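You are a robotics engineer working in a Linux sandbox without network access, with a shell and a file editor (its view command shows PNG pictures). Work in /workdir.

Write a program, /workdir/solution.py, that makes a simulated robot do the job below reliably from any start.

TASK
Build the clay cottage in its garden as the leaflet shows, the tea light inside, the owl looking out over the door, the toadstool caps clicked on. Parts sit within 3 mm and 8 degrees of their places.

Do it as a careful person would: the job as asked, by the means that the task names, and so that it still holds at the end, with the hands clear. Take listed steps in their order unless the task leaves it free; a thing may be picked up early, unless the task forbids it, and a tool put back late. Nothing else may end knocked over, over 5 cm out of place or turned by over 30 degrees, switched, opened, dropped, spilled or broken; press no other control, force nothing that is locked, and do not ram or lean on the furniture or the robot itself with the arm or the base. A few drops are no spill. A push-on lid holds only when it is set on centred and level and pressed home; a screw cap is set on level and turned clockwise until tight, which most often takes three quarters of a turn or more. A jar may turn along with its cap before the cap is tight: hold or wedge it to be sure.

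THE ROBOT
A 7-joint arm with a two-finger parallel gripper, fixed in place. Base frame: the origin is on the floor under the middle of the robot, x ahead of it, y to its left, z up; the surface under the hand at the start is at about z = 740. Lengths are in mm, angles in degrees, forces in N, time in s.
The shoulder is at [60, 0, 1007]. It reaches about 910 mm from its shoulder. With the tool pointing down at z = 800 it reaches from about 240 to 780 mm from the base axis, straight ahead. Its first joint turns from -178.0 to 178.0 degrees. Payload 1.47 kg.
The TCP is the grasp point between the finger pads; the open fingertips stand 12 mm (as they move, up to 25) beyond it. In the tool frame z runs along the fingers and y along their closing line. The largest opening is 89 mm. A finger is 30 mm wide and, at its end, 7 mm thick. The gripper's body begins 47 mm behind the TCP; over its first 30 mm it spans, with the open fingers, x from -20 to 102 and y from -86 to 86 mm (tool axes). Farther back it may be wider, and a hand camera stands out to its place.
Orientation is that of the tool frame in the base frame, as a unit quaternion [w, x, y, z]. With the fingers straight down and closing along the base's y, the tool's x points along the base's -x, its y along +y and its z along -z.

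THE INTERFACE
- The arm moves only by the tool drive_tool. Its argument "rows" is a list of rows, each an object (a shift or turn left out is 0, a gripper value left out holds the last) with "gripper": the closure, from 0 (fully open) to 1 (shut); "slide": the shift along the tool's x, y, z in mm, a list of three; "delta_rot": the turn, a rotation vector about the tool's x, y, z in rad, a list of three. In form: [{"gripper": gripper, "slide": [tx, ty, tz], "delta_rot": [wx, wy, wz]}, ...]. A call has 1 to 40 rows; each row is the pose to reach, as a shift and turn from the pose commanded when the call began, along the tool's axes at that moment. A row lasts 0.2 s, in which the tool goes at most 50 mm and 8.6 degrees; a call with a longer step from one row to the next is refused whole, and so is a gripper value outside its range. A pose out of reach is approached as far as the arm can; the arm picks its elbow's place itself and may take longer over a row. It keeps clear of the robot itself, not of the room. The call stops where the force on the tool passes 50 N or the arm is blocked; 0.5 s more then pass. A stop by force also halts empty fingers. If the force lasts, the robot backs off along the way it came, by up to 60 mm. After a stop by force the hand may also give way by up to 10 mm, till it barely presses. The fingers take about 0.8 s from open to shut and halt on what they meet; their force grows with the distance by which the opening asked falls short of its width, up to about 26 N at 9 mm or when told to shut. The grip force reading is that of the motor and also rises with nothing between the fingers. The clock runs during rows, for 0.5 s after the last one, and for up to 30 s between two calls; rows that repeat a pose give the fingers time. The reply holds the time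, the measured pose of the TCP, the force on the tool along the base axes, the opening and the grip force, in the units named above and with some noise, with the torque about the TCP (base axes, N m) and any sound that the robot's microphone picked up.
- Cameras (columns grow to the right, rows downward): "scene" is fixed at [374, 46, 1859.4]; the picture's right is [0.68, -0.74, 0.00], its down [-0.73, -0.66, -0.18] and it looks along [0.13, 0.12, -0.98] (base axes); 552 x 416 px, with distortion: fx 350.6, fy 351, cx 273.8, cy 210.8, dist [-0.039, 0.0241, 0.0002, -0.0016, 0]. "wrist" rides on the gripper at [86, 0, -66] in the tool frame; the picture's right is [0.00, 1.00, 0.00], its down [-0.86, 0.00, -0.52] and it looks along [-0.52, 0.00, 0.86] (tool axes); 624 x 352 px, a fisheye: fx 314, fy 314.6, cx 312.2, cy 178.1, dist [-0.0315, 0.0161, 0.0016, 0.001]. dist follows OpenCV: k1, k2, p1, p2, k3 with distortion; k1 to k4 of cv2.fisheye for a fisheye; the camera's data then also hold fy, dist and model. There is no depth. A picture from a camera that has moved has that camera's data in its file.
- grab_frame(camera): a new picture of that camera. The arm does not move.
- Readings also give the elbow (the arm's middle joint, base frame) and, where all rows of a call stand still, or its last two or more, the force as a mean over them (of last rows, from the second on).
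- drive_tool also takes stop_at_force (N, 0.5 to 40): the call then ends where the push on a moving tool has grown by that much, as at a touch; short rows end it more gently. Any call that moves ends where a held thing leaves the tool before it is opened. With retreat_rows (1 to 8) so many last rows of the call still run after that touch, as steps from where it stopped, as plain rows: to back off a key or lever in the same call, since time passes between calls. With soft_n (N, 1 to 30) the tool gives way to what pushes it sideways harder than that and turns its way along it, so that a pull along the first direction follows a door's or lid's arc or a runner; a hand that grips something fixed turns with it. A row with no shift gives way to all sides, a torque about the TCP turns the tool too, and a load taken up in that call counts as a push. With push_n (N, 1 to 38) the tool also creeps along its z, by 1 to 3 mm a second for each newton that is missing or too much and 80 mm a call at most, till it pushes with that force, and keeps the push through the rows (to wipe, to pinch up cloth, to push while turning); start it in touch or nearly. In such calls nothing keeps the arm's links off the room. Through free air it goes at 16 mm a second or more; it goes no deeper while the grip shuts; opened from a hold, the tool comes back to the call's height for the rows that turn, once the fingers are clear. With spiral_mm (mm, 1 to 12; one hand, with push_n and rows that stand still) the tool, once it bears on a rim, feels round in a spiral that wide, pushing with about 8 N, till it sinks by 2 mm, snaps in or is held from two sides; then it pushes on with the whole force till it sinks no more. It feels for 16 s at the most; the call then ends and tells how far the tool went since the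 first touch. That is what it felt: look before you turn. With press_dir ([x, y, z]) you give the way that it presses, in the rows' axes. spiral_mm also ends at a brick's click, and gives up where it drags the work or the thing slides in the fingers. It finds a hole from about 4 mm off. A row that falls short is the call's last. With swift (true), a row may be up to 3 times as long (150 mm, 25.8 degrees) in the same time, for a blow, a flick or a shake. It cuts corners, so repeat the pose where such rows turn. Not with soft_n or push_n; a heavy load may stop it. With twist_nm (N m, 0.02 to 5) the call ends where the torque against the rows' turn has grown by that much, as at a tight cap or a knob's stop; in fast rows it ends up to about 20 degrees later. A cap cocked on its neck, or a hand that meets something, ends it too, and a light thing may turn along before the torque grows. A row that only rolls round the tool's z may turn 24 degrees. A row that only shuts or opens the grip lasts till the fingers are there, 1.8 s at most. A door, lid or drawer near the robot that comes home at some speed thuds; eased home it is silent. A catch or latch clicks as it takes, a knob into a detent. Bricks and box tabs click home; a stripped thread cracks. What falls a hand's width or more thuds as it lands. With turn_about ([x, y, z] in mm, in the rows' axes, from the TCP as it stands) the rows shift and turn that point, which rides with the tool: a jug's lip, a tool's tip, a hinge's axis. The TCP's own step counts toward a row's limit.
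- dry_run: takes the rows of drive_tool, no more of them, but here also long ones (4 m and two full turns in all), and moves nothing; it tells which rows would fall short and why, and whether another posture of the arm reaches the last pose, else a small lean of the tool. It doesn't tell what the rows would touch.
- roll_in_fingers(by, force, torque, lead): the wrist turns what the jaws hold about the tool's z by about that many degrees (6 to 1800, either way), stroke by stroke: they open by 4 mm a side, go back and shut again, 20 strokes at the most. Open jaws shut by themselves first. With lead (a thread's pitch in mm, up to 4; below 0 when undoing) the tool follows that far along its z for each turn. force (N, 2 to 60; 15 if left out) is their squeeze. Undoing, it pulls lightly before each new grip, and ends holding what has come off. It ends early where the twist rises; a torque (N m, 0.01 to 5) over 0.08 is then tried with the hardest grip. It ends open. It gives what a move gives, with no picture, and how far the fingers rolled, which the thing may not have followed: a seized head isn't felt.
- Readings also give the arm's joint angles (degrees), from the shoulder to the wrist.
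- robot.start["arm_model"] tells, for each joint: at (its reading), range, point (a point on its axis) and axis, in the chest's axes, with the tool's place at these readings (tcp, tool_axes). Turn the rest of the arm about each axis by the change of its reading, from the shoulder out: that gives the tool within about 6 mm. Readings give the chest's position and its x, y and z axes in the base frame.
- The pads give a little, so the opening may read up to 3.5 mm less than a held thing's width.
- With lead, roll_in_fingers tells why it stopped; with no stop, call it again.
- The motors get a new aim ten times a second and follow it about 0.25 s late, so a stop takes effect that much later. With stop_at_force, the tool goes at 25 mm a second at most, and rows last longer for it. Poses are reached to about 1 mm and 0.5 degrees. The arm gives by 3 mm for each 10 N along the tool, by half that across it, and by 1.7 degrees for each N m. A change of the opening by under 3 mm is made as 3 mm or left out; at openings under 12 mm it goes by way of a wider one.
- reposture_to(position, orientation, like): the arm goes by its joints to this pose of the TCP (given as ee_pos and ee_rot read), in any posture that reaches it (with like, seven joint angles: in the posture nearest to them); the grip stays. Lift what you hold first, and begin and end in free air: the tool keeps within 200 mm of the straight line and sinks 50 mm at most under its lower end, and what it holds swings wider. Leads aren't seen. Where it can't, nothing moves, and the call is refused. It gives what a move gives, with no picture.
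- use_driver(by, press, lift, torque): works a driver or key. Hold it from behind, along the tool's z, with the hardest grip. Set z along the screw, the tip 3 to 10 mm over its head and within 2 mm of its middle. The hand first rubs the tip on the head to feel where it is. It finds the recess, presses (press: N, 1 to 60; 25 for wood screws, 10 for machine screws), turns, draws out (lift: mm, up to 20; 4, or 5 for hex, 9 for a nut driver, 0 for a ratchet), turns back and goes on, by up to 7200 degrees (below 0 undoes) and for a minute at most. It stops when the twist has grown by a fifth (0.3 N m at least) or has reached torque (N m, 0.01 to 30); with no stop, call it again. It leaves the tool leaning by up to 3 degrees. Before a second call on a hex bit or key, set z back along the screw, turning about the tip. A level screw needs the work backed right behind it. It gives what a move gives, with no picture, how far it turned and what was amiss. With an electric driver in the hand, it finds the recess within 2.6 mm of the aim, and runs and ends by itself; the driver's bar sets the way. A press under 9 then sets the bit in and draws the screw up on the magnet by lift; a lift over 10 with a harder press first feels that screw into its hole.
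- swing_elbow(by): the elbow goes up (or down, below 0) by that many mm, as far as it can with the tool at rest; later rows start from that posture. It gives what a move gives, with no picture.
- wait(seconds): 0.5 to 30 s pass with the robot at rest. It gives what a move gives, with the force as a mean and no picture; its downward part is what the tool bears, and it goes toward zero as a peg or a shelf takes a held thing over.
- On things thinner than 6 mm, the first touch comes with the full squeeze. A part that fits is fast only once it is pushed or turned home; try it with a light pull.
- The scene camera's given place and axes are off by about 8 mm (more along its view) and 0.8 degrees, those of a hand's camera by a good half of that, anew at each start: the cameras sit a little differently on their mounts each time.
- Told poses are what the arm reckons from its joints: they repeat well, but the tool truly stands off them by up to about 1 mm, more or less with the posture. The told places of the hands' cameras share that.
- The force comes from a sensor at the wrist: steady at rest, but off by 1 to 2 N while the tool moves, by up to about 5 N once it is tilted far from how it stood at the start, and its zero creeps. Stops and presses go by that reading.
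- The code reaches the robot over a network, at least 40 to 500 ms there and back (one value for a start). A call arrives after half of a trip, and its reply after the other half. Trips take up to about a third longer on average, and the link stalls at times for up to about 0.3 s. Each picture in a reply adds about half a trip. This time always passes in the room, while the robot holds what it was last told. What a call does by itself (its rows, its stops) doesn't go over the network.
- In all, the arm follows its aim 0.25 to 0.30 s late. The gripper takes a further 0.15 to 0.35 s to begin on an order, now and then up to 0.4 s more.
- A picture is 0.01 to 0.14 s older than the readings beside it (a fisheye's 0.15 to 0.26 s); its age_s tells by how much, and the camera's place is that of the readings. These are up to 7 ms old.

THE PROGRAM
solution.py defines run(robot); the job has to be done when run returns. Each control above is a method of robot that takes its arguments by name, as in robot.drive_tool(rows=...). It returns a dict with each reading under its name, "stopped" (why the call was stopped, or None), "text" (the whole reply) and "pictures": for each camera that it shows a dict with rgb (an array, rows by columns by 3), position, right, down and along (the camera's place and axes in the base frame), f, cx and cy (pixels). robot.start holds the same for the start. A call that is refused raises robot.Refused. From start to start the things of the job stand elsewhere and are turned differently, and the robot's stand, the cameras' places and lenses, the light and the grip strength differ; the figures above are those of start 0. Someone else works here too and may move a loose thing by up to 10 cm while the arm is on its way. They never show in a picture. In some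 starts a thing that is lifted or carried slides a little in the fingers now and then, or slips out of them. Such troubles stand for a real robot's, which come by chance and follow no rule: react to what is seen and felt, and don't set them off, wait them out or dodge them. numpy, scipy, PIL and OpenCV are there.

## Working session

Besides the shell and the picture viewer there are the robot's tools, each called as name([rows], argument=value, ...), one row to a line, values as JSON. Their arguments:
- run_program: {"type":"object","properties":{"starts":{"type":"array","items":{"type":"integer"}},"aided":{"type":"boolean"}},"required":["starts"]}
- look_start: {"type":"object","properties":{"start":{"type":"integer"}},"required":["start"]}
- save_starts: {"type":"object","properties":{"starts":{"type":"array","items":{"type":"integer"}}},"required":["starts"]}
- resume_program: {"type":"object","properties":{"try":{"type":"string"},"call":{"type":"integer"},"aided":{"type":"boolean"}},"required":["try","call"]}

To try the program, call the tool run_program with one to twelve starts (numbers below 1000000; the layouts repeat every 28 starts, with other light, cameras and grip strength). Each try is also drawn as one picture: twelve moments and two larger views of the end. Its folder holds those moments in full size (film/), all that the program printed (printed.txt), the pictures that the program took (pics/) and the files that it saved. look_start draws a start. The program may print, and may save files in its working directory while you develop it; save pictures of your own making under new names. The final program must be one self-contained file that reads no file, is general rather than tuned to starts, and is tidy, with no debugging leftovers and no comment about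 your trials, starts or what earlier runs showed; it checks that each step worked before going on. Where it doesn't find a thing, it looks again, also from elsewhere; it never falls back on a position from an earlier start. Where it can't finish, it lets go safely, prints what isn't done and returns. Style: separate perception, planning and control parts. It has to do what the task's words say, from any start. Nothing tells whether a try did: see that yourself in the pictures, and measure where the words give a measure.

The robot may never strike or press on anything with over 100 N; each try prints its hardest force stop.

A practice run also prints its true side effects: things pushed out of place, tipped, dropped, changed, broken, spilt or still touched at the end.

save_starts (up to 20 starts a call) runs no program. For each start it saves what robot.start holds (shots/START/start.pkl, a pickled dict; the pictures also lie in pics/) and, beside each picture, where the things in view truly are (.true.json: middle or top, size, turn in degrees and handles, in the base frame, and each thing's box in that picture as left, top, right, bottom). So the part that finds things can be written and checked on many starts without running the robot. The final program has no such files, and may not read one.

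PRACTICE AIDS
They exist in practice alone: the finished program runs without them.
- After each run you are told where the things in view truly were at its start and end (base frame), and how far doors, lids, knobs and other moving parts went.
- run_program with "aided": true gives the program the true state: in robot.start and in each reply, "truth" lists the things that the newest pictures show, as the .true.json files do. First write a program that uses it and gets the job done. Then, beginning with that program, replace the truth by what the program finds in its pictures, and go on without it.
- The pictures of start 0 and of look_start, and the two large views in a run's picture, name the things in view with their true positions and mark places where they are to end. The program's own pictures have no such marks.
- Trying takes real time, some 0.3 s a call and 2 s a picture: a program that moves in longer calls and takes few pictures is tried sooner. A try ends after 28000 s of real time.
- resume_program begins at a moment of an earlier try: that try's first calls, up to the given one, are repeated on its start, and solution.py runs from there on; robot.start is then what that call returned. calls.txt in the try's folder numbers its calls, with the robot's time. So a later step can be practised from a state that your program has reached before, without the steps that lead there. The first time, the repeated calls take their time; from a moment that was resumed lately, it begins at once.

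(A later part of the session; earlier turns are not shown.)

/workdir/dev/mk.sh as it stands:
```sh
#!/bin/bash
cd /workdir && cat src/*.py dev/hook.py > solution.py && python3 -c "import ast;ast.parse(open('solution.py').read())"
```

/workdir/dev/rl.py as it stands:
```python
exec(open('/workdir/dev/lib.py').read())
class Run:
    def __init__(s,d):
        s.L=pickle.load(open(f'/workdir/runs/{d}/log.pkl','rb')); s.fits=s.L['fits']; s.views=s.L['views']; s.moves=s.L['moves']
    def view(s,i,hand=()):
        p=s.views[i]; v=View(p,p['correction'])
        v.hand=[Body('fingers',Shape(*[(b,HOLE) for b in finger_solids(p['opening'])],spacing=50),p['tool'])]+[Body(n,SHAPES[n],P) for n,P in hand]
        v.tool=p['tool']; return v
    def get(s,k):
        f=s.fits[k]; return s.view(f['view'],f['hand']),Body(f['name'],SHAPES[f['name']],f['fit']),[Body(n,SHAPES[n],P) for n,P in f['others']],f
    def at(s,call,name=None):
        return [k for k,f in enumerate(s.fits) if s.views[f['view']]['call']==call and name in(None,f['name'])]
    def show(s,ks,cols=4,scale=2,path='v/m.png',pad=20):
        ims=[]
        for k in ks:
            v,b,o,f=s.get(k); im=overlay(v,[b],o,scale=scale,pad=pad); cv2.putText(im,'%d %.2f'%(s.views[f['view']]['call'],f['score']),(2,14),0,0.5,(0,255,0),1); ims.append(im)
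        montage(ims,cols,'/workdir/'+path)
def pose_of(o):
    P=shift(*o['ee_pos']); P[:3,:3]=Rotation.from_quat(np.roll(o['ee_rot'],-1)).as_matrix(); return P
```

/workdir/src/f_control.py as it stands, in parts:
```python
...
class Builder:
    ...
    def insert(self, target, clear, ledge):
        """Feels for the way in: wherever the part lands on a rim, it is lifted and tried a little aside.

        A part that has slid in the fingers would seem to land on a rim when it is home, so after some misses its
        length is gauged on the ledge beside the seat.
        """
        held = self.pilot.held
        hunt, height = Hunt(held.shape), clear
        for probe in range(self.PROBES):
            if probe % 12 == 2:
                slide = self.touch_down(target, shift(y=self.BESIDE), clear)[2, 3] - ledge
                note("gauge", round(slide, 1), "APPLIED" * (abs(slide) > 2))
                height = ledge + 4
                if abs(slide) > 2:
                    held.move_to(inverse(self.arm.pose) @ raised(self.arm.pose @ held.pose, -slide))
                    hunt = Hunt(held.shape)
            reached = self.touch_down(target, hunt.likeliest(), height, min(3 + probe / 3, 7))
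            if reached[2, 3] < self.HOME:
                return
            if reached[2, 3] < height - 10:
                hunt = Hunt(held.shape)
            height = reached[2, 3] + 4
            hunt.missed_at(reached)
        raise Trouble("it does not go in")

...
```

```bash
cd /workdir && sed -i 's/"APPLIED" \* (abs(slide) > 2))/"APPLIED" * bool(abs(slide) > 2))/' src/f_control.py && dev/mk.sh && python3 dev/sm.py 018
```

```text
018_start121 probes 1,1,1,1,1,1,1,1,1,1,1,1,1,1,1,1,2 p26 p26  cpu 45 s
     TRUTH ['cap unseen', 'cap unseen']
018_start122 probes 1,1,1,2,1,6   cpu 36 s
     [169] side wall : Traceback (most recent call last):
       File "solution.py", line 1744, in run
         builder.build()
         ~~~~~~~~~~~~~^^
       File "solution.py", line 1557, in build
         self.fill(seat)
         ~~~~~~~~~^^^^^^
       File "solution.py", line 1568, in fill
         self.fetch(seat)
         ~~~~~~~~~~^^^^^^
       File "solution.py", line 1598, in fetch
         self.put(transfer.target, host, seat.depth, seat.ledge)
         ~~~~~~~~^^^^^^^^^^^^^^^^^^^^^^^^^^^^^^^^^^^^^^^^^^^^^^^
       File "solution.py", line 1647, in put
         self.insert(target, depth + HOVER, ledge)
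         ~~~~~~~~~~~^^^^^^^^^^^^^^^^^^^^^^^^^^^^^^
       File "solution.py", line 1681, in insert
         note("gauge", round(slide, 1), "APPLIED" * (abs(slide) > 2))
                                        ~~~~~~~~~~^~~~~~~~~~~~~~~~~~
     TypeError: can't multiply sequence by non-int of type 'numpy.bool'
     During handling of the above exception, another exception occurred:
     Traceback (most recent call last):
       File "solution.py", line 1790, in run
         _run(_Spy(robot))
         ~~~~^^^^^^^^^^^^^
       File "solution.py", line 1750, in run
         builder.stand_clear()
         ~~~~~~~~~~~~~~~~~~~^^
       File "solution.py", line 1733, in stand_clear
         self.put_back()
         ~~~~~~~~~~~~~^^
       File "solution.py", line 1705, in put_back
         self.put(load.origin, load.support, *[RACK_DEPTH * bool(load.support)] * 2)
         ~~~~~~~~^^^^^^^^^^^^^^^^^^^^^^^^^^^^^^^^^^^^^^^^^^^^^^^^^^^^^^^^^^^^^^^^^^^
       File "solution.py", line 1647, in put
         self.insert(target, depth + HOVER, ledge)
         ~~~~~~~~~~~^^^^^^^^^^^^^^^^^^^^^^^^^^^^^^
       File "solution.py", line 1681, in insert
         note("gauge", round(slide, 1), "APPLIED" * (abs(slide) > 2))
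                                        ~~~~~~~~~~^~~~~~~~~~~~~~~~~~
     TypeError: can't multiply sequence by non-int of type 'numpy.bool'
     TRUTH ['side wall not there', 'roof not there', 'owl not there', 'chimney not there', 'chimney pot not there', 'large tier not there', 'medium tier not there', 'small tier not there', 'cap not there', 'cap not there', 'fence not there', 'fence not there']
018_start123 probes 1,1,1,4   cpu 32 s
     [121] window gab: Traceback (most recent call last):
       File "solution.py", line 1790, in run
         _run(_Spy(robot))
         ~~~~^^^^^^^^^^^^^
       File "solution.py", line 1744, in run
         builder.build()
         ~~~~~~~~~~~~~^^
       File "solution.py", line 1557, in build
         self.fill(seat)
         ~~~~~~~~~^^^^^^
       File "solution.py", line 1568, in fill
         self.fetch(seat)
         ~~~~~~~~~~^^^^^^
       File "solution.py", line 1598, in fetch
         self.put(transfer.target, host, seat.depth, seat.ledge)
         ~~~~~~~~^^^^^^^^^^^^^^^^^^^^^^^^^^^^^^^^^^^^^^^^^^^^^^^
       File "solution.py", line 1647, in put
         self.insert(target, depth + HOVER, ledge)
         ~~~~~~~~~~~^^^^^^^^^^^^^^^^^^^^^^^^^^^^^^
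       File "solution.py", line 1681, in insert
         note("gauge", round(slide, 1), "APPLIED" * (abs(slide) > 2))
                                        ~~~~~~~~~~^~~~~~~~~~~~~~~~~~
     TypeError: can't multiply sequence by non-int of type 'numpy.bool'
     TRUTH ['window gable [-0.1  0.2 28. ] yaw -0 tilt 0', 'side wall not there', 'side wall not there', 'roof not there', 'owl not there', 'chimney not there', 'chimney pot not there', 'large tier not there', 'medium tier not there', 'small tier not there', 'cap unseen', 'cap unseen', 'fence not there', 'fence not there']
018_start124 probes 1,1,1,1,1,1,1,0,1,1,1,1,1,1,1,1,1,1 p26 p26!  cpu 54 s
     [186] owl 1.2 w : TROUBLE the owl is not where it was
     TRUTH ['medium tier [-0.7  2.4 -0. ] yaw 0 tilt 0', 'cap not there', 'fence [ 0.1  1.4 -2.1] yaw -0 tilt 0', 'fence [ 0.3  2.  -2. ] yaw -0 tilt 0']
018_start125 probes 1,4   cpu 29 s
     [82] door 1.4 w: Traceback (most recent call last):
       File "solution.py", line 1790, in run
         _run(_Spy(robot))
         ~~~~^^^^^^^^^^^^^
       File "solution.py", line 1744, in run
         builder.build()
         ~~~~~~~~~~~~~^^
       File "solution.py", line 1557, in build
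         self.fill(seat)
         ~~~~~~~~~^^^^^^
       File "solution.py", line 1568, in fill
         self.fetch(seat)
         ~~~~~~~~~~^^^^^^
       File "solution.py", line 1598, in fetch
         self.put(transfer.target, host, seat.depth, seat.ledge)
         ~~~~~~~~^^^^^^^^^^^^^^^^^^^^^^^^^^^^^^^^^^^^^^^^^^^^^^^
       File "solution.py", line 1647, in put
         self.insert(target, depth + HOVER, ledge)
         ~~~~~~~~~~~^^^^^^^^^^^^^^^^^^^^^^^^^^^^^^
       File "solution.py", line 1681, in insert
         note("gauge", round(slide, 1), "APPLIED" * (abs(slide) > 2))
                                        ~~~~~~~~~~^~~~~~~~~~~~~~~~~~
     TypeError: can't multiply sequence by non-int of type 'numpy.bool'
     TRUTH ['door [-0.2  0.3 28. ] yaw 0 tilt 1', 'doorway gable not there', 'window gable not there', 'side wall not there', 'side wall not there', 'roof not there', 'owl not there', 'chimney not there', 'chimney pot not there', 'large tier not there', 'medium tier not there', 'small tier not there', 'cap unseen', 'cap unseen', 'fence not there', 'fence not there']
018_start126 probes 1,1,1,1,2,1,1,1,1,1,1,1,1,1,2,1,1 plate[0.53] fence[0.69, 0.21, 0.17] p26 p26  cpu 56 s
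     [384] fence 3.4 : TROUBLE it is not to be seen
     [399] fence 3.4 : TROUBLE it is not to be seen
     [415] fence 3.4 : TROUBLE it is not to be seen
     TRUTH ['cap not there']
018_start127 probes 0,1,1,1,1,1,1,1,2,1,1,1,1,1,1,1,4 p26 p26  cpu 48 s
     [37] tea light : TROUBLE the tea light is not where it was
     [413] fence 6.5 : Traceback (most recent call last):
       File "solution.py", line 1790, in run
         _run(_Spy(robot))
         ~~~~^^^^^^^^^^^^^
       File "solution.py", line 1744, in run
         builder.build()
         ~~~~~~~~~~~~~^^
       File "solution.py", line 1557, in build
         self.fill(seat)
         ~~~~~~~~~^^^^^^
       File "solution.py", line 1568, in fill
         self.fetch(seat)
         ~~~~~~~~~~^^^^^^
       File "solution.py", line 1598, in fetch
         self.put(transfer.target, host, seat.depth, seat.ledge)
         ~~~~~~~~^^^^^^^^^^^^^^^^^^^^^^^^^^^^^^^^^^^^^^^^^^^^^^^
       File "solution.py", line 1647, in put
         self.insert(target, depth + HOVER, ledge)
         ~~~~~~~~~~~^^^^^^^^^^^^^^^^^^^^^^^^^^^^^^
       File "solution.py", line 1681, in insert
         note("gauge", round(slide, 1), "APPLIED" * (abs(slide) > 2))
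                                        ~~~~~~~~~~^~~~~~~~~~~~~~~~~~
     TypeError: can't multiply sequence by non-int of type 'numpy.bool'
     TRUTH ['cap not there', 'fence [ 0.6  0.3 26.1] yaw 0 tilt 0', 'fence not there']
018_start128 probes 1,2,1,1,1,1,1,1,1,1,1,1,1,1,1,1,2 p14 p26  cpu 44 s
     TRUTH ['chimney pot [-0.3 -3.2  0.1] yaw 0 tilt 0', 'cap not there', 'fence [-2.2  0.3 -2. ] yaw -1 tilt 0']
```

```bash
cd /workdir && cat src/a_geometry.py src/b_kit.py
```

```text
"""Builds the clay cottage night light in its garden, in the order of the leaflet."""
import contextlib
import functools
import itertools
from dataclasses import dataclass, field

import cv2
import numpy as np
from scipy import ndimage
from scipy.spatial import ConvexHull
from scipy.spatial.transform import Rotation

# ======================================================================================
# Geometry. Poses are 4 x 4 matrices; lengths are in mm and angles in degrees.
# ======================================================================================

TABLE_Z = 740.0


def shift(x=0.0, y=0.0, z=0.0):
    pose = np.eye(4)
    pose[:3, 3] = x, y, z
    return pose


def turn(x=0.0, y=0.0, z=0.0):
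    """The pose of a rotation vector."""
    pose = np.eye(4)
    pose[:3, :3] = Rotation.from_rotvec([x, y, z], degrees=True).as_matrix()
    return pose


def step(delta):
    """The pose of a shift (first three numbers) and a rotation vector (last three)."""
    return shift(*delta[:3]) @ turn(*delta[3:])


def difference(a, b):
    """The six numbers for which a @ step(...) is b."""
    relative = inverse(a) @ b
    return np.r_[relative[:3, 3], Rotation.from_matrix(relative[:3, :3]).as_rotvec(degrees=True)]


def inverse(pose):
    return np.linalg.inv(pose)


def apply(pose, points):
    return np.asarray(points, float) @ pose[:3, :3].T + pose[:3, 3]


def on_table(x, y, yaw=0.0):
    return shift(x, y, TABLE_Z) @ turn(z=yaw)


def raised(pose, height):
    return shift(z=height) @ pose


def yaw_of(pose):
    return np.degrees(np.arctan2(pose[1, 0] - pose[0, 1], pose[0, 0] + pose[1, 1]))


def tilt_of(pose):
    return np.degrees(np.arccos(np.clip(pose[2, 2], -1, 1)))


def wrap(angle):
    return (angle + 180) % 360 - 180


def unit(vectors):
    return vectors / (np.linalg.norm(vectors, axis=-1, keepdims=True) + 1e-12)


def box(x, y, z):
    """The corners of a box; each argument is a pair of limits, or a width about zero."""
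    return np.array(list(itertools.product(*[v if np.ndim(v) else (-v / 2, v / 2) for v in (x, y, z)])), float)


def lathe(profile, at=(0, 0), sides=24):
    """The points of a solid turned about z, from pairs of diameter and height."""
    angles = np.arange(sides) * 2 * np.pi / sides
    return np.array([(at[0] + d / 2 * np.cos(a), at[1] + d / 2 * np.sin(a), z) for d, z in profile for a in angles])


def slab(outline, y):
    """The points of an outline in x and z, drawn out between two values of y."""
    return np.array([(x, side, z) for x, z in outline for side in y], float)


def oval(middle, size):
    """The points of an ellipsoid."""
    ball = lathe([(np.cos(a), np.sin(a) / 2) for a in np.radians([-80, -55, -28, 0, 28, 55, 80])], sides=14)
    return ball * size + middle


class Shape:
    """A union of coloured convex solids, each given by its corner points."""

    CREASE = np.cos(np.radians(32))

    def __init__(self, *solids, spacing=2.0):
        self.solids, self.spacing = solids, spacing
        planes, colours, samples = [], [], []
        for points, colour in solids:
            hull = ConvexHull(points)
            _, first = np.unique(hull.equations.round(4), axis=0, return_index=True)
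            planes.append(hull.equations[first])
            colours += [colour] * len(first)
            samples += self._edge_samples(hull, spacing)
        self.first_plane = np.cumsum([0] + [len(p) for p in planes[:-1]])
        self.solid_of = np.repeat(np.arange(len(planes)), [len(p) for p in planes])
        self.planes = np.vstack(planes)
        self.colours = np.array(colours, float)
        self.points, self.tangents, self.left, self.right = np.array(samples).transpose(1, 0, 2)
        self.corners = np.vstack([points for points, _ in solids])
        self.low, self.high = self.corners.min(0), self.corners.max(0)
        self.middle = (self.low + self.high) / 2
        self.radius = np.linalg.norm(self.corners - self.middle, axis=1).max()

    @staticmethod
    def _edge_samples(hull, spacing):
        samples = []
        normals = hull.equations[:, :3]
        for facet, corners in enumerate(hull.simplices):
            for k, other in enumerate(hull.neighbors[facet]):
                if other > facet and normals[facet] @ normals[other] < 0.9999:
                    a, b = hull.points[np.delete(corners, k)]
                    count = max(1, round(np.linalg.norm(b - a) / spacing))
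                    samples += [(a + (b - a) * (i + 0.5) / count, unit(b - a), normals[facet], normals[other])
                                for i in range(count)]
        return samples

    def edges_from(self, eye):
        """Points and tangents of the creases and outlines that face an eye."""
        sight = eye - self.points
        left, right = (sight * self.left).sum(1) > 0, (sight * self.right).sum(1) > 0
        keep = (left != right) | (left & ((self.left * self.right).sum(1) < self.CREASE))
        return self.points[keep], self.tangents[keep]

    def cast(self, eye, rays):
        """For each ray from an eye, the distance to the first face that it meets and that face."""
        slope = rays @ self.planes[:, :3].T
        slope[slope == 0] = 1e-12
        reach = -(self.planes[:, :3] @ eye + self.planes[:, 3]) / slope
        entering = np.where(slope < 0, reach, -np.inf)
        enter = np.maximum.reduceat(entering, self.first_plane, axis=1)
        leave = np.minimum.reduceat(np.where(slope > 0, reach, np.inf), self.first_plane, axis=1)
        enter[(enter > leave) | (enter < 0)] = np.inf
        solid = enter.argmin(1)
        return enter.min(1), np.where(self.solid_of == solid[:, None], entering, -np.inf).argmax(1)

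    def distance(self, points):
        """How far each point is outside the shape, at least; below zero inside."""
        outside = points @ self.planes[:, :3].T + self.planes[:, 3]
        return np.maximum.reduceat(outside, self.first_plane, axis=1).min(1)

# ======================================================================================
# The kit. Each shape stands on z = 0; the fronts of the plate, the gables and the owl face -y.
# ======================================================================================

TABLE_COLOUR = (128, 116, 106)
GRASS, GROOVE, FIR, HOLE = (130, 173, 101), (60, 88, 46), (56, 104, 74), (20, 25, 15)
CREAM, WHITE, STONE, PAPER = (236, 228, 204), (228, 228, 224), (160, 158, 155), (225, 220, 210)
DOWEL, OAK, BEAM, AMBER = (200, 175, 130), (175, 142, 100), (85, 58, 38), (225, 175, 60)
TILE, RED, CLAY, FEATHER, BLUE = (185, 76, 63), (205, 70, 62), (200, 130, 92), (172, 110, 72), (62, 100, 175)

PLATE_TOP, GROOVE_FLOOR, RACK_FLOOR = 14.0, 4.0, 6.0
HOUSE, TRUNK = (-42.0, 24.0), (72.0, 42.0)
STEMS, FENCE_SLOTS = ((52.0, -22.0), (96.0, -14.0)), ((-58.0, -74.0), (28.0, -74.0))
GABLE_OFFSET, WALL_OFFSET, RIDGE_PEG_OFFSET, RIDGE_TOP = 42.0, 40.0, 36.0, 76.5
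RACK_PITCH, RACK_DEPTH = 52.0, 8.0


def peg(at, bottom, top):
    return lathe([(6, bottom), (6, top - 1.5), (3.5, top)], at, 12), DOWEL


def arch(width, height, y):
    top = [(width / 2 * np.cos(a), height - width / 2 * (1 - np.sin(a))) for a in np.linspace(0, np.pi, 9)]
    return slab(top + [(-width / 2, 0), (width / 2, 0)], y)


def window(diameter, height, y):
    angles = np.arange(16) * np.pi / 8
    return slab(np.c_[np.cos(angles), np.sin(angles)] * diameter / 2 + (0, height), y), BEAM


def plate_shape():
    """Grooves and hollows are drawn on as dark patches, and a lighter one stands for each stepping stone."""
    corners = [(sx * (95 + 30 * np.cos(a)), sy * (62 + 30 * np.sin(a)), z) for sx in (-1, 1) for sy in (-1, 1)
               for a in np.linspace(0, np.pi / 2, 6) for z in (0, PLATE_TOP)]
    skin = (PLATE_TOP - 1, PLATE_TOP + 0.05)
    x, y = HOUSE
    hollows = [box(101.2, 10.2, skin) + (x, y + side * GABLE_OFFSET, 0) for side in (-1, 1)]
    hollows += [box(10.2, 2 * GABLE_OFFSET, skin) + (x + side * WALL_OFFSET, y, 0) for side in (-1, 1)]
    hollows += [box(29.2, 14.2, skin) + (x, y - GABLE_OFFSET, 0), lathe([(39.4, z) for z in skin], HOUSE)]
    hollows += [box(63.4, 15.4, skin) + (*slot, 0) for slot in FENCE_SLOTS]
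    stone = lathe([(1, PLATE_TOP - 1), (1, PLATE_TOP + 0.3)]) * (18, 12, 1)
    solids = [(np.array(corners), GRASS)] + [(hollow, GROOVE) for hollow in hollows]
    solids += [(apply(shift(x, y) @ turn(z=angle), stone), (185, 180, 170))
               for x, y, angle in ((-40, -34, 0), (-26, -48, -20), (-15, -62, 0))]
    solids += [(lathe([(19.6, PLATE_TOP), (16, 30)], TRUNK), (100, 65, 50)), peg(TRUNK, 30, 80)]
    for stem in STEMS:
        solids += [(lathe([(16, PLATE_TOP), (13.2, 32)], stem), (215, 210, 195)), peg(stem, 32, 39)]
    return Shape(*solids)


def rack_shape():
    cuts = [-18, -7.25, 7.25] + [k * RACK_PITCH + side * 5.2 for k in range(1, 5) for side in (-1, 1)] + [226]
    return Shape((box(70, (-18, 226), (0, RACK_FLOOR)), OAK),
                 *[(box(70, span, (0, 14)), OAK) for span in zip(cuts[::2], cuts[1::2])])


def gable_shape(*openings):
    solids = [(slab([(-50, 0), (50, 0), (50, 72), (0, 112), (-50, 72)], (-4.5, 4.5)), CREAM)]
    for side in (-1, 1):
        solids += [(box((side * a, side * b), (0, 9.3), (12, 68)), CREAM) for a, b in ((30.8, 34.9), (45.1, 49.3))]
    return Shape(*solids, *openings)


def roof_shape():
    def layer(side, low, high, y):
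        return slab([(side * 62, low), (side * 62, high), (0, low + 49.6), (0, high + 49.6)], y)

    solids = [(box(15.6, 109, (57, RIDGE_TOP)), TILE)]
    for side in (-1, 1):
        solids += [(layer(side, 8.5, 14.8, (-54.5, 54.5)), TILE),
                   (box(7.4, 7.4, (RIDGE_TOP, 85.8)) + (0, side * RIDGE_PEG_OFFSET, 0), DOWEL)]
        solids += [(layer(side, 0, 8.5, (end * 47.8, end * 54.5)), BEAM) for end in (-1, 1)]
    return Shape(*solids)


def owl_shape():
    solids = [(lathe([(21.4, 0), (21.4, 18), (19.6, 26), (19, 30), (18, 34.7)]), FEATHER),
              (oval((0, -9.8, 17), (13.4, 3, 11.5)), (215, 205, 185))]
    for side in (-1, 1):
        solids += [(lathe([(5.8, 33.7), (4.7, 38), (1.5, 41)], (side * 7.3, 0), 10), FEATHER),
                   (oval((side * 4.5, -8.4, 30.3), (8.2, 3, 8.2)), WHITE),
                   (oval((side * 10.7, 1, 17), (3, 12.2, 16.3)), (110, 65, 40))]
    return Shape(*solids, spacing=1.5)


def fence_shape():
    picket = slab([(-4.6, 10), (4.6, 10), (4.6, 35.8), (0, 42), (-4.6, 35.8)], (-2.9, 2.9))
    return Shape((box(62, 14, (0, 10.5)), WHITE), (box(48, 4.5, (16, 23)), WHITE),
                 *[(picket + (12 * k, 0, 0), WHITE) for k in range(-2, 3)])


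def turned_shape(profile, colour, *extras):
    return Shape((lathe(profile, sides=32), colour), *extras, spacing=1.5)


def bore(top):
    return lathe([(7.2, top - 1), (7.2, top + 0.05)], sides=16), HOLE


SHAPES = {
    "plate": plate_shape(),
    "rack": rack_shape(),
    "leaflet": Shape((apply(shift(z=3) @ turn(x=-30), box(420, (0, 2), (0, 297))), PAPER), spacing=6),
    "door": Shape((arch(28, 54, (-6.5, 6.5)), BLUE), spacing=1.5),
    "side wall": Shape((box(73.6, 9, (0, 72)), CREAM), window(29, 44, (-4.6, 4.6))),
    "doorway gable": gable_shape(window(22.3, 80, (-4.6, 0)), (arch(30.6, 55.4, (-4.6, 4.6)), (100, 88, 72))),
    "window gable": gable_shape(window(30, 48, (-4.6, 0))),
    "roof": roof_shape(),
    "owl": owl_shape(),
    "fence": fence_shape(),
    "chimney": Shape((box(22, 22, (0, 26)), STONE), (box(26, 26, (26, 30)), STONE), peg((0, 0), 30, 39), spacing=1.5),
    "tea light": turned_shape([(37, 0), (37, 19)], WHITE,
                              (lathe([(4.5, 19), (8.7, 25), (6, 30.5), (1, 36)], sides=12), AMBER)),
    "chimney pot": turned_shape([(16, 0), (16, 16)], CLAY, bore(16)),
    "large tier": turned_shape([(54, 0), (54, 9), (18, 20)], FIR, bore(20)),
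    "medium tier": turned_shape([(44, 0), (44, 9), (18, 20)], FIR, bore(20)),
    "small tier": turned_shape([(32, 0), (32, 10), (2, 34)], FIR),
    "cap": turned_shape([(30, 0), (30, 8.2), (27.6, 11), (23, 13.8), (16, 16), (2, 17.6)], RED),
}

# The smallest turn about z after which a part looks the same.
ROUND = 15
SYMMETRY = {"plate": 360, "rack": 360, "leaflet": 360, "doorway gable": 360, "window gable": 360, "owl": 360,
            "door": 180, "side wall": 180, "roof": 180, "fence": 180, "chimney": 90, "tea light": ROUND,
            "chimney pot": ROUND, "large tier": ROUND, "medium tier": ROUND, "small tier": ROUND, "cap": ROUND}

FULL_OPENING, TAKING_GAP, RELEASE_GAP = 88.0, 7.0, 3.5


@dataclass
class Hold:
    """Two faces for the pads: their distance, the heights that the pads cover, the turns of the hand about the part,
    and its offsets along the faces, which have a length."""
    width: float
    lowest: float
    span: float
    headings: tuple = (0,)
    cost: float = 0.0
    offsets: tuple = (0,)
    length: float = 0.0


HOLDS = {
    "door": [Hold(13, 34, 18)],
    "tea light": [Hold(37, 10, 9)],
    "doorway gable": [Hold(9, 87, 20, (0, 180))],
    "window gable": [Hold(9, 87, 20, (0, 180))],
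    "side wall": [Hold(9, 54, 18)],
    "roof": [Hold(15.6, 60, 16, (90,)), Hold(79.4, 77.5, 8, cost=8)],
    "owl": [Hold(21.4, 8, 18, (0, 180)), Hold(24, 8, 18, (90, 270))],
    "chimney": [Hold(26, 14, 16)],
    "chimney pot": [Hold(16, 3, 13)],
    "large tier": [Hold(54, 1.5, 7.5)],
    "medium tier": [Hold(44, 1.5, 7.5)],
    "small tier": [Hold(32, 1.5, 8.5)],
    "fence": [Hold(5.8, 18, 18, (0,), 0, (0, -12, 12, -21, 21), 57), Hold(57.2, 16, 18, (90,), 1, (0, -9, 9), 5),
              Hold(57.2, 27, 9, (90,), 2, (0, -6, 6, -12, 12), 5), Hold(55.7, 26, 10, (70, 110), 8)],
    "cap": [Hold(30, 1.5, 6.5)],
}


@dataclass(eq=False)
class Seat:
    """A part's place in the frame of what it sits on.

    The part first meets its guides at depth above that place; well beside it, it lands at the height of ledge.
    """
    name: str
    host: str
    depth: float
    ledge: float
    pose: np.ndarray
    clicks: bool = False


# In the leaflet's order.
SEATS = [
    Seat("tea light", "plate", 10, 10, shift(*HOUSE, GROOVE_FLOOR)),
    Seat("door", "plate", 10, 10, shift(*HOUSE, GROOVE_FLOOR) @ shift(y=-GABLE_OFFSET)),
    Seat("doorway gable", "plate", 54, 10, shift(*HOUSE, GROOVE_FLOOR) @ shift(y=-GABLE_OFFSET)),
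    Seat("window gable", "plate", 10, 10, shift(*HOUSE, GROOVE_FLOOR) @ shift(y=GABLE_OFFSET) @ turn(z=180)),
    *[Seat("side wall", "plate", 84, 68, shift(*HOUSE, GROOVE_FLOOR) @ shift(side * WALL_OFFSET) @ turn(z=90))
      for side in (-1, 1)],
    Seat("roof", "plate", 10, 8.5, shift(*HOUSE, 58.4)),
    Seat("owl", "roof", 9.5, 9.5, shift(0, -RIDGE_PEG_OFFSET, RIDGE_TOP)),
    Seat("chimney", "roof", 9.5, 9.5, shift(0, RIDGE_PEG_OFFSET, RIDGE_TOP)),
    Seat("chimney pot", "chimney", 9, 9, shift(z=30)),
    Seat("large tier", "plate", 50, 50, shift(*TRUNK, 30)),
    Seat("medium tier", "plate", 30, 30, shift(*TRUNK, 50)),
    Seat("small tier", "plate", 10, 10, shift(*TRUNK, 70)),
    *[Seat("cap", "plate", 7, 7, shift(*stem, 32), clicks=True) for stem in STEMS],
    *[Seat("fence", "plate", 10, 10, shift(*slot, GROOVE_FLOOR)) for slot in FENCE_SLOTS],
]
RACKED = [("door", 0), ("side wall", 1), ("side wall", 2), ("doorway gable", 3), ("window gable", 4)]
LOOSE = ["roof", "large tier", "medium tier", "small tier", "tea light", "fence", "fence", "cap", "cap", "owl",
         "chimney pot", "chimney"]
```

```bash
cd /workdir && cat src/c_vision.py src/d_search.py
```

```text
# ======================================================================================
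# Perception: cameras, and fitting the shapes to the edges in their pictures.
# ======================================================================================

# Brightness and two colour differences; the latter weigh more, since shade leaves them alone.
COLOUR_AXES = np.array([[0.5, 0.5, 0.5], [1.2, -1.2, 0.0], [0.6, 0.6, -1.2]], np.float32)
PROFILE_STEP = 0.5
CELL = 2.0


@dataclass(eq=False)
class Body:
    """A shape at a pose in the base frame, with the bodies that stand on it."""
    name: str
    shape: Shape
    pose: np.ndarray
    riders: list = field(default_factory=list)

    @property
    def middle(self):
        return apply(self.pose, self.shape.middle)

    def at(self, pose):
        return Body(self.name, self.shape, pose)

    def move_to(self, pose):
        for rider in self.riders:
            rider.move_to(pose @ inverse(self.pose) @ rider.pose)
        self.pose = pose
        self.__dict__.pop("relief", None)

    def with_riders(self):
        return [self] + [body for rider in self.riders for body in rider.with_riders()]

    def as_one(self):
        """The body and its riders as a single body."""
        solids = [(apply(inverse(self.pose) @ body.pose, points), colour)
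                  for body in self.with_riders() for points, colour in body.shape.solids]
        return Body(self.name, Shape(*solids), self.pose) if self.riders else self

    def distance(self, points):
        return self.shape.distance(apply(inverse(self.pose), points))

    def relief(self):
        """The first cell of the table's grid under the body, and the body's heights from there on."""
        corners = apply(self.pose, self.shape.corners)[:, :2] / CELL
        first, last = np.floor(corners.min(0)).astype(int), np.ceil(corners.max(0)).astype(int)
        cells = np.mgrid[first[0]:last[0] + 1, first[1]:last[1] + 1].reshape(2, -1).T
        eye = self.middle + (0, 0, 1e6)
        rays = unit(np.c_[cells * CELL, np.full(len(cells), TABLE_Z)] - eye) @ self.pose[:3, :3]
        depth = np.concatenate([self.shape.cast(apply(inverse(self.pose), eye), some)[0]
                                for some in np.array_split(rays, len(rays) // 2000 + 1)])
        return first, np.maximum(eye[2] - depth, 0).astype(np.float32).reshape(last - first + 1)


def new_body(name, pose=np.eye(4)):
    return Body(name, SHAPES[name], pose)


class View:
    """A picture with its camera, and the bodies of the hand that stand in its way."""

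    def __init__(self, picture, correction=np.eye(4), hand=()):
        self.rgb = picture["rgb"].astype(np.float32)
        self.size = np.array(self.rgb.shape[1::-1])
        self.told = shift(*picture["position"])
        axes = np.array([picture["right"], picture["down"], picture["along"]], float).T
        self.told[:3, :3] = Rotation.from_matrix(axes).as_matrix()
        self.pose = self.told @ correction
        self.focal = np.array([picture["f"], picture.get("fy", picture["f"])])
        self.centre = np.array([picture["cx"], picture["cy"]])
        self.dist = np.array(picture.get("dist", np.zeros(5)), float)
        self.fisheye = picture.get("model") == "fisheye"
        self.hand = list(hand)
        self.features = cv2.GaussianBlur(self.rgb @ COLOUR_AXES.T, (0, 0), 0.6)

    @property
    def eye(self):
        return self.pose[:3, 3]

    def project(self, points):
        """The pixels of points in the base frame."""
        p = apply(inverse(self.pose), points)
        if self.fisheye:
            radius = np.hypot(p[..., 0], p[..., 1]) + 1e-9
            angle = np.arctan2(radius, p[..., 2])
            flat = p[..., :2] * (angle * np.polyval(np.r_[self.dist[::-1], 1], angle ** 2) / radius)[..., None]
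        else:
            k1, k2, p1, p2, k3 = self.dist
            x, y = (np.clip(p[..., i] / np.maximum(p[..., 2], 1), -2, 2) for i in (0, 1))
            r2 = x * x + y * y
            scale = 1 + r2 * (k1 + r2 * (k2 + r2 * k3))
            flat = np.stack([x * scale + 2 * p1 * x * y + p2 * (r2 + 2 * x * x),
                             y * scale + 2 * p2 * x * y + p1 * (r2 + 2 * y * y)], -1)
        return flat * self.focal + self.centre

    def rays(self, pixels):
        """The directions, in the base frame, in which pixels look."""
        flat = ((np.asarray(pixels, float) - self.centre) / self.focal).reshape(-1, 1, 2)
        undistort = cv2.fisheye.undistortPoints if self.fisheye else cv2.undistortPoints
        flat = undistort(flat, np.eye(3), self.dist).reshape(-1, 2)
        return unit(np.c_[flat, np.ones(len(flat))]) @ self.pose[:3, :3].T

    def shows(self, pixels, margin=2):
        inside = ((pixels >= margin) & (pixels <= self.size - 1 - margin)).all(-1)
        if self.fisheye:
            inside &= np.linalg.norm((pixels - self.centre) / self.focal, axis=-1) < 1.03
        return inside

    def cast(self, rays, bodies):
        """For each ray: the distance, colour and index of the first body that it meets (-1: the table)."""
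        depth, owner = np.full(len(rays), np.inf), np.full(len(rays), -1)
        colour = np.tile(np.array(TABLE_COLOUR, float), (len(rays), 1))
        for index, body in enumerate(list(bodies) + self.hand):
            towards = body.middle - self.eye
            near = np.flatnonzero(towards @ towards - np.maximum(rays @ towards, 0) ** 2 < body.shape.radius ** 2)
            if len(near):
                reach, face = body.shape.cast(apply(inverse(body.pose), self.eye), rays[near] @ body.pose[:3, :3])
                first = reach < depth[near]
                near, face = near[first], face[first]
                upward = body.shape.planes[face, :3] @ body.pose[2, :3]
                depth[near], owner[near] = reach[first], index
                colour[near] = body.shape.colours[face] * (0.58 + 0.42 * upward)[:, None]
        return depth, colour, owner


def sample(image, pixels):
    """Interpolates an image at a table of pixels."""
    pixels = pixels.astype(np.float32)
    return cv2.remap(image, pixels[..., 0], pixels[..., 1], cv2.INTER_LINEAR, borderMode=cv2.BORDER_REPLICATE)


class Edges:
    """The edges that a body should show in a view, and how well the picture bears them out nearby."""

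    def __init__(self, view, body, others, reach, frame, most=450):
        self.view = view
        points, tangents = body.shape.edges_from(apply(inverse(body.pose), view.eye))
        world = apply(body.pose, points)
        pixels = view.project(world)
        along = view.project(world + 0.1 * tangents @ body.pose[:3, :3].T) - pixels
        pixel_size = np.linalg.norm(world - view.eye, axis=1) / view.focal[0]
        keep = np.flatnonzero(view.shows(pixels, 3) & (np.linalg.norm(along, axis=1) * pixel_size > 0.025))
        keep = keep[::max(1, len(keep) // (2 * most))]
        normals = unit(along[keep])[:, ::-1] * (1, -1)
        contrast = np.zeros((0, 3))
        if len(keep):
            contrast = self._expected_contrast(world[keep], pixels[keep], normals, body, others)
        clear = np.linalg.norm(contrast, axis=1) > 14
        keep = keep[clear]
        self.points, self.pixels, self.normals = apply(inverse(frame), world[keep]), pixels[keep], normals[clear]
        self.offsets = np.arange(-reach, reach + PROFILE_STEP / 2, PROFILE_STEP)
        self.response = self._response(unit(contrast[clear])) if len(keep) else np.zeros((0, len(self.offsets)))
        level = max(np.median(view.features[::8, ::8, 0]), 40.0)
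        self.strength = self.response / (self.response + 0.035 * level)

    def __len__(self):
        return len(self.points)

    def _expected_contrast(self, world, pixels, normals, body, others):
        """The step in colour across each edge; zero where it is hidden or borders on the hand."""
        view, bodies = self.view, [body] + list(others)
        distance = np.linalg.norm(world - view.eye, axis=1)
        before, after = (view.cast(view.rays(pixels + side * 0.6 * normals), bodies) for side in (-1, 1))
        own = [(owner == 0) & (np.abs(depth - distance) < 7) for depth, _, owner in (before, after)]
        free = [(depth > distance - 7) & (owner < len(bodies)) for depth, _, owner in (before, after)]
        return (after[1] - before[1]) @ COLOUR_AXES.T * ((own[0] | own[1]) & free[0] & free[1])[:, None]

    def _response(self, contrast):
        """The slope of the picture across each edge, in the expected sense."""
        offsets = np.r_[self.offsets[0] - PROFILE_STEP, self.offsets, self.offsets[-1] + PROFILE_STEP]
        across = self.pixels[:, None] + offsets[:, None] * self.normals[:, None]
        along = (self.normals[:, ::-1] * (1, -1))[:, None]
        colours = sum(sample(self.view.features, across + k * along) for k in (-1.2, 0, 1.2)) / 3
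        profile = (colours * contrast[:, None]).sum(2)
        return np.maximum(profile[:, 2:] - profile[:, :-2], 0) / (2 * PROFILE_STEP)

    def offset_at(self, pose):
        """How far across its edge each point lies when the body is at a pose."""
        return ((self.view.project(apply(pose, self.points)) - self.pixels) * self.normals).sum(1)

    def slopes(self, pose):
        """The change of those offsets with each of the six numbers of a step of the body."""
        here = self.offset_at(pose)
        return np.stack([(self.offset_at(pose @ step(0.05 * e)) - here) / 0.05 for e in np.eye(6)], 1)

    def match(self, offsets, tolerance):
        """The distance from each offset to the best edge of the picture near it, and that edge's strength."""
        r = self.response
        peak = (r[:, 1:-1] >= r[:, :-2]) & (r[:, 1:-1] > r[:, 2:])
        closeness = np.exp(-0.5 * ((self.offsets[1:-1] - offsets[:, None]) / tolerance) ** 2)
        best = (peak * np.sqrt(r[:, 1:-1]) * closeness).argmax(1)
        rows = np.arange(len(r))
        a, b, c = (r[rows, best + k] for k in range(3))
        found = self.offsets[best + 1] + PROFILE_STEP * np.clip((a - c) / (2 * (a - 2 * b + c) - 1e-9), -1, 1)
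        return found - offsets, self.strength[rows, best + 1] * peak[rows, best]

    def weighted_match(self, pose, tolerance):
        error, strength = self.match(self.offset_at(pose), tolerance)
        return error, strength ** 2 / (1 + (error / (0.6 * tolerance)) ** 2) ** 2


@dataclass
class Fit:
    """A pose, the share of the expected edges that the pictures bear out, and how many there are."""
    pose: np.ndarray
    score: float
    count: int


def search_pose(edge_sets, pose, spans):
    """The best pose on a grid that reaches as far as spans along the six numbers of a step."""
    slopes = [edges.slopes(pose) for edges in edge_sets]
    speed = np.sqrt((np.vstack(slopes) ** 2).mean(0)) + 1e-6
    counts = np.minimum(np.ceil(np.array(spans) * speed / 0.8), 12).astype(int)
    grid = np.array(list(itertools.product(*[np.linspace(-s, s, 2 * n + 1) for s, n in zip(spans, counts)])))
    total = np.zeros(len(grid))
    for edges, slope in zip(edge_sets, slopes):
        rows = np.arange(0, len(edges), max(1, sum(map(len, edge_sets)) // 350))
        table = ndimage.gaussian_filter1d(edges.strength[rows] ** 2, 1.0, axis=1)
        table[:, [0, -1]] = 0
        index = np.rint((grid @ slope[rows].T - edges.offsets[0]) / PROFILE_STEP).astype(int)
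        total += table[np.arange(len(rows)), np.clip(index, 0, table.shape[1] - 1)].sum(1)
    return pose @ step(grid[total.argmax()])


def refine_pose(edge_sets, pose, prior, sigmas, tolerances):
    """Least squares on the matched edges, held to a prior pose by sigmas for the six numbers of a step."""
    stiffness = np.diag(1 / np.maximum(sigmas, 1e-3) ** 2)
    for tolerance in tolerances:
        normal, gradient = stiffness.copy(), stiffness @ difference(pose, prior)
        for edges in edge_sets:
            error, weight = edges.weighted_match(pose, tolerance)
            slope = edges.slopes(pose)
            normal += slope.T @ (slope * weight[:, None])
            gradient += slope.T @ (weight * error)
        pose = pose @ step(np.linalg.solve(normal, gradient))
    return pose


def fit_body(views, body, others, sigmas, spans=None, frame=None):
    """Fits a body to views, starting at its pose; with spans, a search of that reach comes first.

    Sigmas and spans count along the axes of frame, or else along those of the body.
    """
    frame = body.pose if frame is None else frame
    local = inverse(frame) @ body.pose

    def edges_at(at, reach):
        return [edges for edges in (Edges(view, body.at(at @ local), others, reach, at) for view in views) if len(edges)]

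    pose, edge_sets = frame, []
    if spans is not None:
        nearest = min(np.linalg.norm(body.middle - view.eye) for view in views)
        travel = np.linalg.norm(spans[:3]) + np.radians(max(spans[3:])) * body.shape.radius
        edge_sets = edges_at(pose, min(np.ceil(travel * views[0].focal[0] / nearest) + 2, 45))
        if edge_sets:
            pose = search_pose(edge_sets, pose, spans)
    for tolerances in ((2.5, 2.0, 1.5), (1.5, 1.2, 1.0), (1.0, 1.0)):
        edge_sets = edges_at(pose, 5)
        if not edge_sets:
            return Fit(body.pose, 0.0, 0)
        pose = refine_pose(edge_sets, pose, frame, sigmas, tolerances)
    error, strength = np.hstack([edges.match(edges.offset_at(pose), 1.0) for edges in edge_sets])
    return Fit(pose @ local, float(np.mean((np.abs(error) < 0.8) & (strength > 0.4))), len(error))


def calibrate_camera(views, body):
    """Finds together how the hand's camera sits on its mount and where a body is, from many sides of it."""
    fits = [(view, fit_body([view], body, [], (20, 20, 10, 1, 1, 5), (18, 18, 9, 0, 0, 0))) for view in views]
    fits = [(view, fit) for view, fit in fits if fit.score > 0.5 and fit.count > 150]
    matrix = np.vstack([np.c_[view.told[:3, :3], -np.eye(3)[:, :2]] for view, _ in fits] + [0.02 * np.eye(5)])
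    wanted = np.concatenate([(body.pose - fit.pose)[:3, 3] for _, fit in fits] + [np.zeros(5)])
    first = np.linalg.lstsq(matrix, wanted, rcond=None)[0]
    correction, pose = shift(*first[:3]), shift(*first[3:]) @ body.pose
    sigmas = np.array([8, 8, 8, 0.8, 0.8, 0.8, 30, 30, 0.1, 0.02, 0.02, 10])
    for tolerance in (4.0, 3.0, 2.0, 1.5, 1.0, 1.0):
        normal = np.diag(1 / sigmas ** 2)
        gradient = normal @ np.r_[difference(correction, np.eye(4)), difference(pose, on_table(*pose[:2, 3], yaw_of(pose)))]
        for view, _ in fits:
            view.pose = view.told @ correction
            edges = Edges(view, body.at(pose), [], 8, pose)
            error, weight = edges.weighted_match(pose, tolerance)
            weight *= 30 / len(edges)
            moved = [view.pose @ step(-0.05 * e) @ inverse(view.pose) @ pose for e in np.eye(6)]
            slope = np.c_[np.stack([edges.offset_at(m) / 0.05 for m in moved], 1), edges.slopes(pose)]
            normal += slope.T @ (slope * weight[:, None])
            gradient += slope.T @ (weight * error)
        delta = np.linalg.solve(normal, gradient)
        correction, pose = correction @ step(delta[:6]), pose @ step(delta[6:])
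    for view in views:
        view.pose = view.told @ correction
    return correction, pose

# ======================================================================================
# Perception: finding things by their colours and outlines.
# ======================================================================================

TONE_AXES = np.array([[1 / 3, 1, 0], [1 / 3, -1, -1], [1 / 3, 0, 1]], np.float32)
ON_TABLE = (20, 20, 0.3, 0.1, 0.1, 20)


def tone_of(rgb):
    """Brightness and two colour ratios, as logarithms."""
    return np.log(np.asarray(rgb, np.float32) + 8) @ TONE_AXES


def likeness(deviation, darker, brighter, hue):
    light = deviation[..., 0] / np.where(deviation[..., 0] < 0, darker, brighter)
    return np.exp(-0.5 * (light ** 2 + (deviation[..., 1:] ** 2).sum(-1) / hue ** 2))


def table_tone(views, plate):
    """The tone of the table around the plate."""
    around = np.mgrid[-190:191:8, -160:161:8, 0:1].reshape(3, -1).T
    around = apply(plate.pose, around[plate.shape.distance(around) > 15])
    tones = []
    for view in views:
        pixels = view.project(around)
        tones.append(tone_of(sample(view.rgb, pixels[None])[0])[view.shows(pixels)])
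    return np.median(np.vstack(tones), 0)


class ColourMap:
    """Which pixels of a view show bare table, and which show a colour of the kit."""

    def __init__(self, view, table):
        self.view = view
        tones = tone_of(cv2.GaussianBlur(view.rgb, (0, 0), 0.6)) - table
        weight = likeness(tones, 0.25, 0.2, 0.06)[..., None].astype(np.float32)
        spread = cv2.blur(cv2.blur(np.dstack([tones * weight, weight]), (41, 41)), (41, 41))
        self.tones = tones - spread[..., :3] / (spread[..., 3:] + 0.02)
        self.table = likeness(self.tones, 0.4, 0.11, 0.045)
        self.bare = self.table / (self.table + 0.05)
        self.shares = {}

    def share(self, colour):
        """For each pixel, the chance that it shows this colour."""
        if colour not in self.shares:
            tone = tone_of(colour) - tone_of(TABLE_COLOUR)
            alike = likeness(self.tones - tone, 0.5, 0.3, 0.05 + 0.17 * np.hypot(*tone[1:]))
            self.shares[colour] = (alike / (alike + self.table + 0.05)).astype(np.float32)
        return self.shares[colour]

    def spots(self, body, others, most):
        """Poses for a body that bring it onto the patches of its main colour that the other bodies don't explain."""
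        view = self.view
        colour, anchor, size = main_colour(body)
        sigma = np.clip(0.25 * size * view.focal[0] / (view.eye[2] - anchor[2]), 1.5, 25)
        share = cv2.GaussianBlur(self.share(colour), (0, 0), sigma)
        surround = cv2.GaussianBlur(self.bare, (0, 0), 2.5 * sigma + 3)
        rows, columns = np.nonzero((share == ndimage.maximum_filter(share, int(4 * sigma))) & (share > 0.2))
        if not len(rows):
            return []
        pixels = np.c_[columns, rows]
        rays = view.rays(pixels)
        points = view.eye + rays * (anchor[2] - view.eye[2]) / np.minimum(rays[:, 2:], -0.1)
        owner = view.cast(rays, others)[2]
        unexplained = [k < 0 or k < len(others) and main_colour(others[k])[0] != colour for k in owner]
        merit = share[rows, columns] * (0.1 + surround[rows, columns]) * view.shows(pixels) * unexplained
        merit *= np.hypot(*(points - SHOULDER)[:, :2].T) < 1200
        return [shift(*points[k] - anchor) @ body.pose for k in np.argsort(-merit)[:most] if merit[k] > 0.03]

    def match(self, body, others, slide=0):
        """How well a body's colours match, with none of them around it, after the best shift of up to slide pixels."""
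        view = self.view
        corners = view.project(apply(body.pose, body.shape.corners))
        low, high = corners.min(0), corners.max(0)
        stride = max(1, int(np.sqrt(np.prod(high - low + 8)) / 32))
        first, last = (low - 5 * stride).astype(int), (high + 5 * stride).astype(int)
        grid = np.mgrid[first[0]:last[0] + 1:stride, first[1]:last[1] + 1:stride].transpose(1, 2, 0)
        pixels = grid.reshape(-1, 2)
        rays = view.rays(pixels)
        reach, face = body.shape.cast(apply(inverse(body.pose), view.eye), rays @ body.pose[:3, :3])
        depth = view.cast(rays, others)[0]
        covered, shown = np.isfinite(reach), view.shows(pixels, 0)
        gap = ndimage.distance_transform_edt(~covered.reshape(grid.shape[:2])).ravel()
        inside, around = covered & (reach < depth) & shown, (gap > 1.2) & (gap < 4.5) & np.isinf(depth) & shown
        if inside.sum() < max(0.4 * covered.sum(), 8):
            return None, np.zeros(3)
        steps = np.arange(-3, 4) * slide / 3 if slide else [0]
        moves = np.array(list(itertools.product(steps, steps)))

        def total(image, chosen):
            return sample(image, pixels[chosen] + moves[:, None]).sum(1) if chosen.any() else 0

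        colours = body.shape.colours[face]
        filled = sum(total(self.share(tuple(colour)), inside & (colours == colour).all(1))
                     for colour in np.unique(colours[inside], axis=0)) / inside.sum()
        count = around.sum() + 1
        score = (filled * (1 - total(self.share(main_colour(body)[0]), around) / count) ** 2
                 * (0.25 + 0.75 * (total(self.bare, around) + 1) / count))
        here, there = view.rays(view.project(body.middle) + [(0, 0), moves[score.argmax()]])
        return score.max(), (body.middle - view.eye)[2] * (there / there[2] - here / here[2])


def main_colour(body):
    """The colour that most of a body shows from above, the middle of that area, and its width."""
    colour, middle, width = top_view(body.shape, tuple(body.pose[2, :3].round(1)))
    return colour, apply(body.pose, middle), width


@functools.lru_cache
def top_view(shape, up):
    across = np.linalg.svd([up])[2][1:]
    steps = np.linspace(-shape.radius, shape.radius, 60)
    eye = shape.middle + 1e5 * np.array(up)
    rays = unit(shape.middle + np.array(list(itertools.product(steps, steps))) @ across - eye)
    reach, face = shape.cast(eye, rays)
    seen = np.isfinite(reach)
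    colours, kind, counts = np.unique(shape.colours[face[seen]], axis=0, return_inverse=True, return_counts=True)
    points = (eye + rays[seen] * reach[seen, None])[kind.ravel() == counts.argmax()]
    return tuple(colours[counts.argmax()]), points.mean(0), np.sqrt(counts.max()) * (steps[1] - steps[0])


@dataclass
class Sighting:
    body: Body
    score: float


def search(thing, maps, others, rests=(np.eye(4),), most=4):
    """The likeliest places of a body that lies on the table in one of the resting poses, best first."""
    guesses = []
    for colour_map, rest in itertools.product(maps, rests):
        start = thing.at(shift(z=TABLE_Z) @ rest)
        turns = range(0, SYMMETRY[thing.name] if tilt_of(rest) < 1 else 360, 15 if start.shape.radius > 30 else 30)
        for pose in colour_map.spots(start, others, most):
            anchor = main_colour(start.at(pose))[1]
            slide = 3 + 0.12 * start.shape.radius * colour_map.view.focal[0] / np.linalg.norm(anchor - colour_map.view.eye)
            best = Sighting(None, 0.0)
            for angle in turns:
                body = start.at(shift(*anchor) @ turn(z=angle) @ shift(*-anchor) @ pose)
                score, move = colour_map.match(body, others, slide)
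                if score and score > best.score:
                    best = Sighting(body.at(shift(*move) @ body.pose), score)
            if best.score > 0.12:
                guesses.append(best)
    sightings = []
    for guess in distinct(guesses)[:most + 2]:
        sightings.append(confirm(guess.body, maps, others))
    return distinct(sightings)


def distinct(sightings):
    """The sightings, best first, without those that lie on a better one."""
    kept = []
    for sighting in sorted(sightings, key=lambda sighting: -sighting.score):
        if all(np.linalg.norm(sighting.body.middle - other.body.middle) > 0.7 * other.body.shape.radius for other in kept):
            kept.append(sighting)
    return kept


def showing(body, maps, others):
    """The maps whose views have a body in sight, nearest first."""
    seeing = [m for m in maps if m.match(body, others)[0] is not None]
    return sorted(seeing, key=lambda m: np.linalg.norm(m.view.eye - body.middle))


def confirm(body, maps, others):
    """Fits a guess to the nearest views of it, and scores it by edges and by colours."""
    seeing = showing(body, maps, others)[:3]
    if not seeing:
        return Sighting(body, 0.0)
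    symmetry = SYMMETRY[body.name]
    about = body.shape.middle * (1, 1, 0)
    turns = range(0, 360, 180 if body.shape.radius > 40 else 30) if symmetry == 360 else [0]
    fits = [fit_body([m.view for m in seeing], body.at(body.pose @ shift(*about) @ turn(z=angle) @ shift(*-about)),
                     others, ON_TABLE, (6, 6, 0, 0, 0, 0 if symmetry == ROUND else 10)) for angle in turns]
    fit = max(fits, key=lambda fit: fit.score)
    body = body.at(fit.pose)
    colours = np.mean([m.match(body, others, 1)[0] or 0.0 for m in seeing])
    return Sighting(body, np.sqrt(fit.score * colours))


def table_plan(maps, image_of, points):
    """The mean, over the views that show them, of the maps' values at a table of points."""
    total, count = np.zeros(points.shape[:-1], np.float32), np.zeros(points.shape[:-1], np.float32)
    for colour_map in maps:
        pixels = colour_map.view.project(points)
        shown = colour_map.view.shows(pixels)
        total += shown * sample(image_of(colour_map), pixels)
        count += shown
    return total / np.maximum(count, 1)


def search_leaflet(maps, others):
    """The leaflet's foot is a straight border of its own length between paper and bare table."""
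    pitch, half = 8, SHAPES["leaflet"].high[0]
    cells = np.mgrid[-500:1300:pitch, -1000:1200:pitch, TABLE_Z:TABLE_Z + 1].transpose(1, 2, 3, 0)[:, :, 0]
    window = np.mgrid[-32:33, -32:33, 0:1].transpose(1, 2, 3, 0)[:, :, 0] * pitch
    paper, bare = table_plan(maps, lambda m: m.share(PAPER), cells), table_plan(maps, lambda m: m.bare, cells)
    strips = [(paper, -half, half, 0, 80), (1 - bare, -half, 40 - half, 0, 40), (1 - bare, half - 40, half, 0, 40),
              (bare, -half, half, -24, 0), (bare, -half - 40, -half, 0, 24), (bare, half, half + 40, 0, 24)]
    guesses = []
    for yaw in range(0, 360, 4):
        x, y, _ = apply(turn(z=-yaw), window).transpose(2, 0, 1)
        score = 1.0
        for image, left, right, front, back in strips:
            kernel = ((x > left) & (x < right) & (y > front) & (y < back)).astype(np.float32)
            score = score * cv2.filter2D(image, -1, kernel / kernel.sum(), borderType=cv2.BORDER_CONSTANT)
        x, y, _ = cells.reshape(-1, 3)[score.argmax()]
        guesses.append(Sighting(Body("leaflet", SHAPES["leaflet"], on_table(x, y, yaw)), score.max()))
    sightings = []
    for guess in distinct(guesses)[:3]:
        fit = fit_body([m.view for m in maps], guess.body, others, ON_TABLE, (24, 10, 0, 0, 0, 4))
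        sightings.append(Sighting(guess.body.at(fit.pose), fit.score * min(1.0, 5 * guess.score)))
    return distinct(sightings)
```

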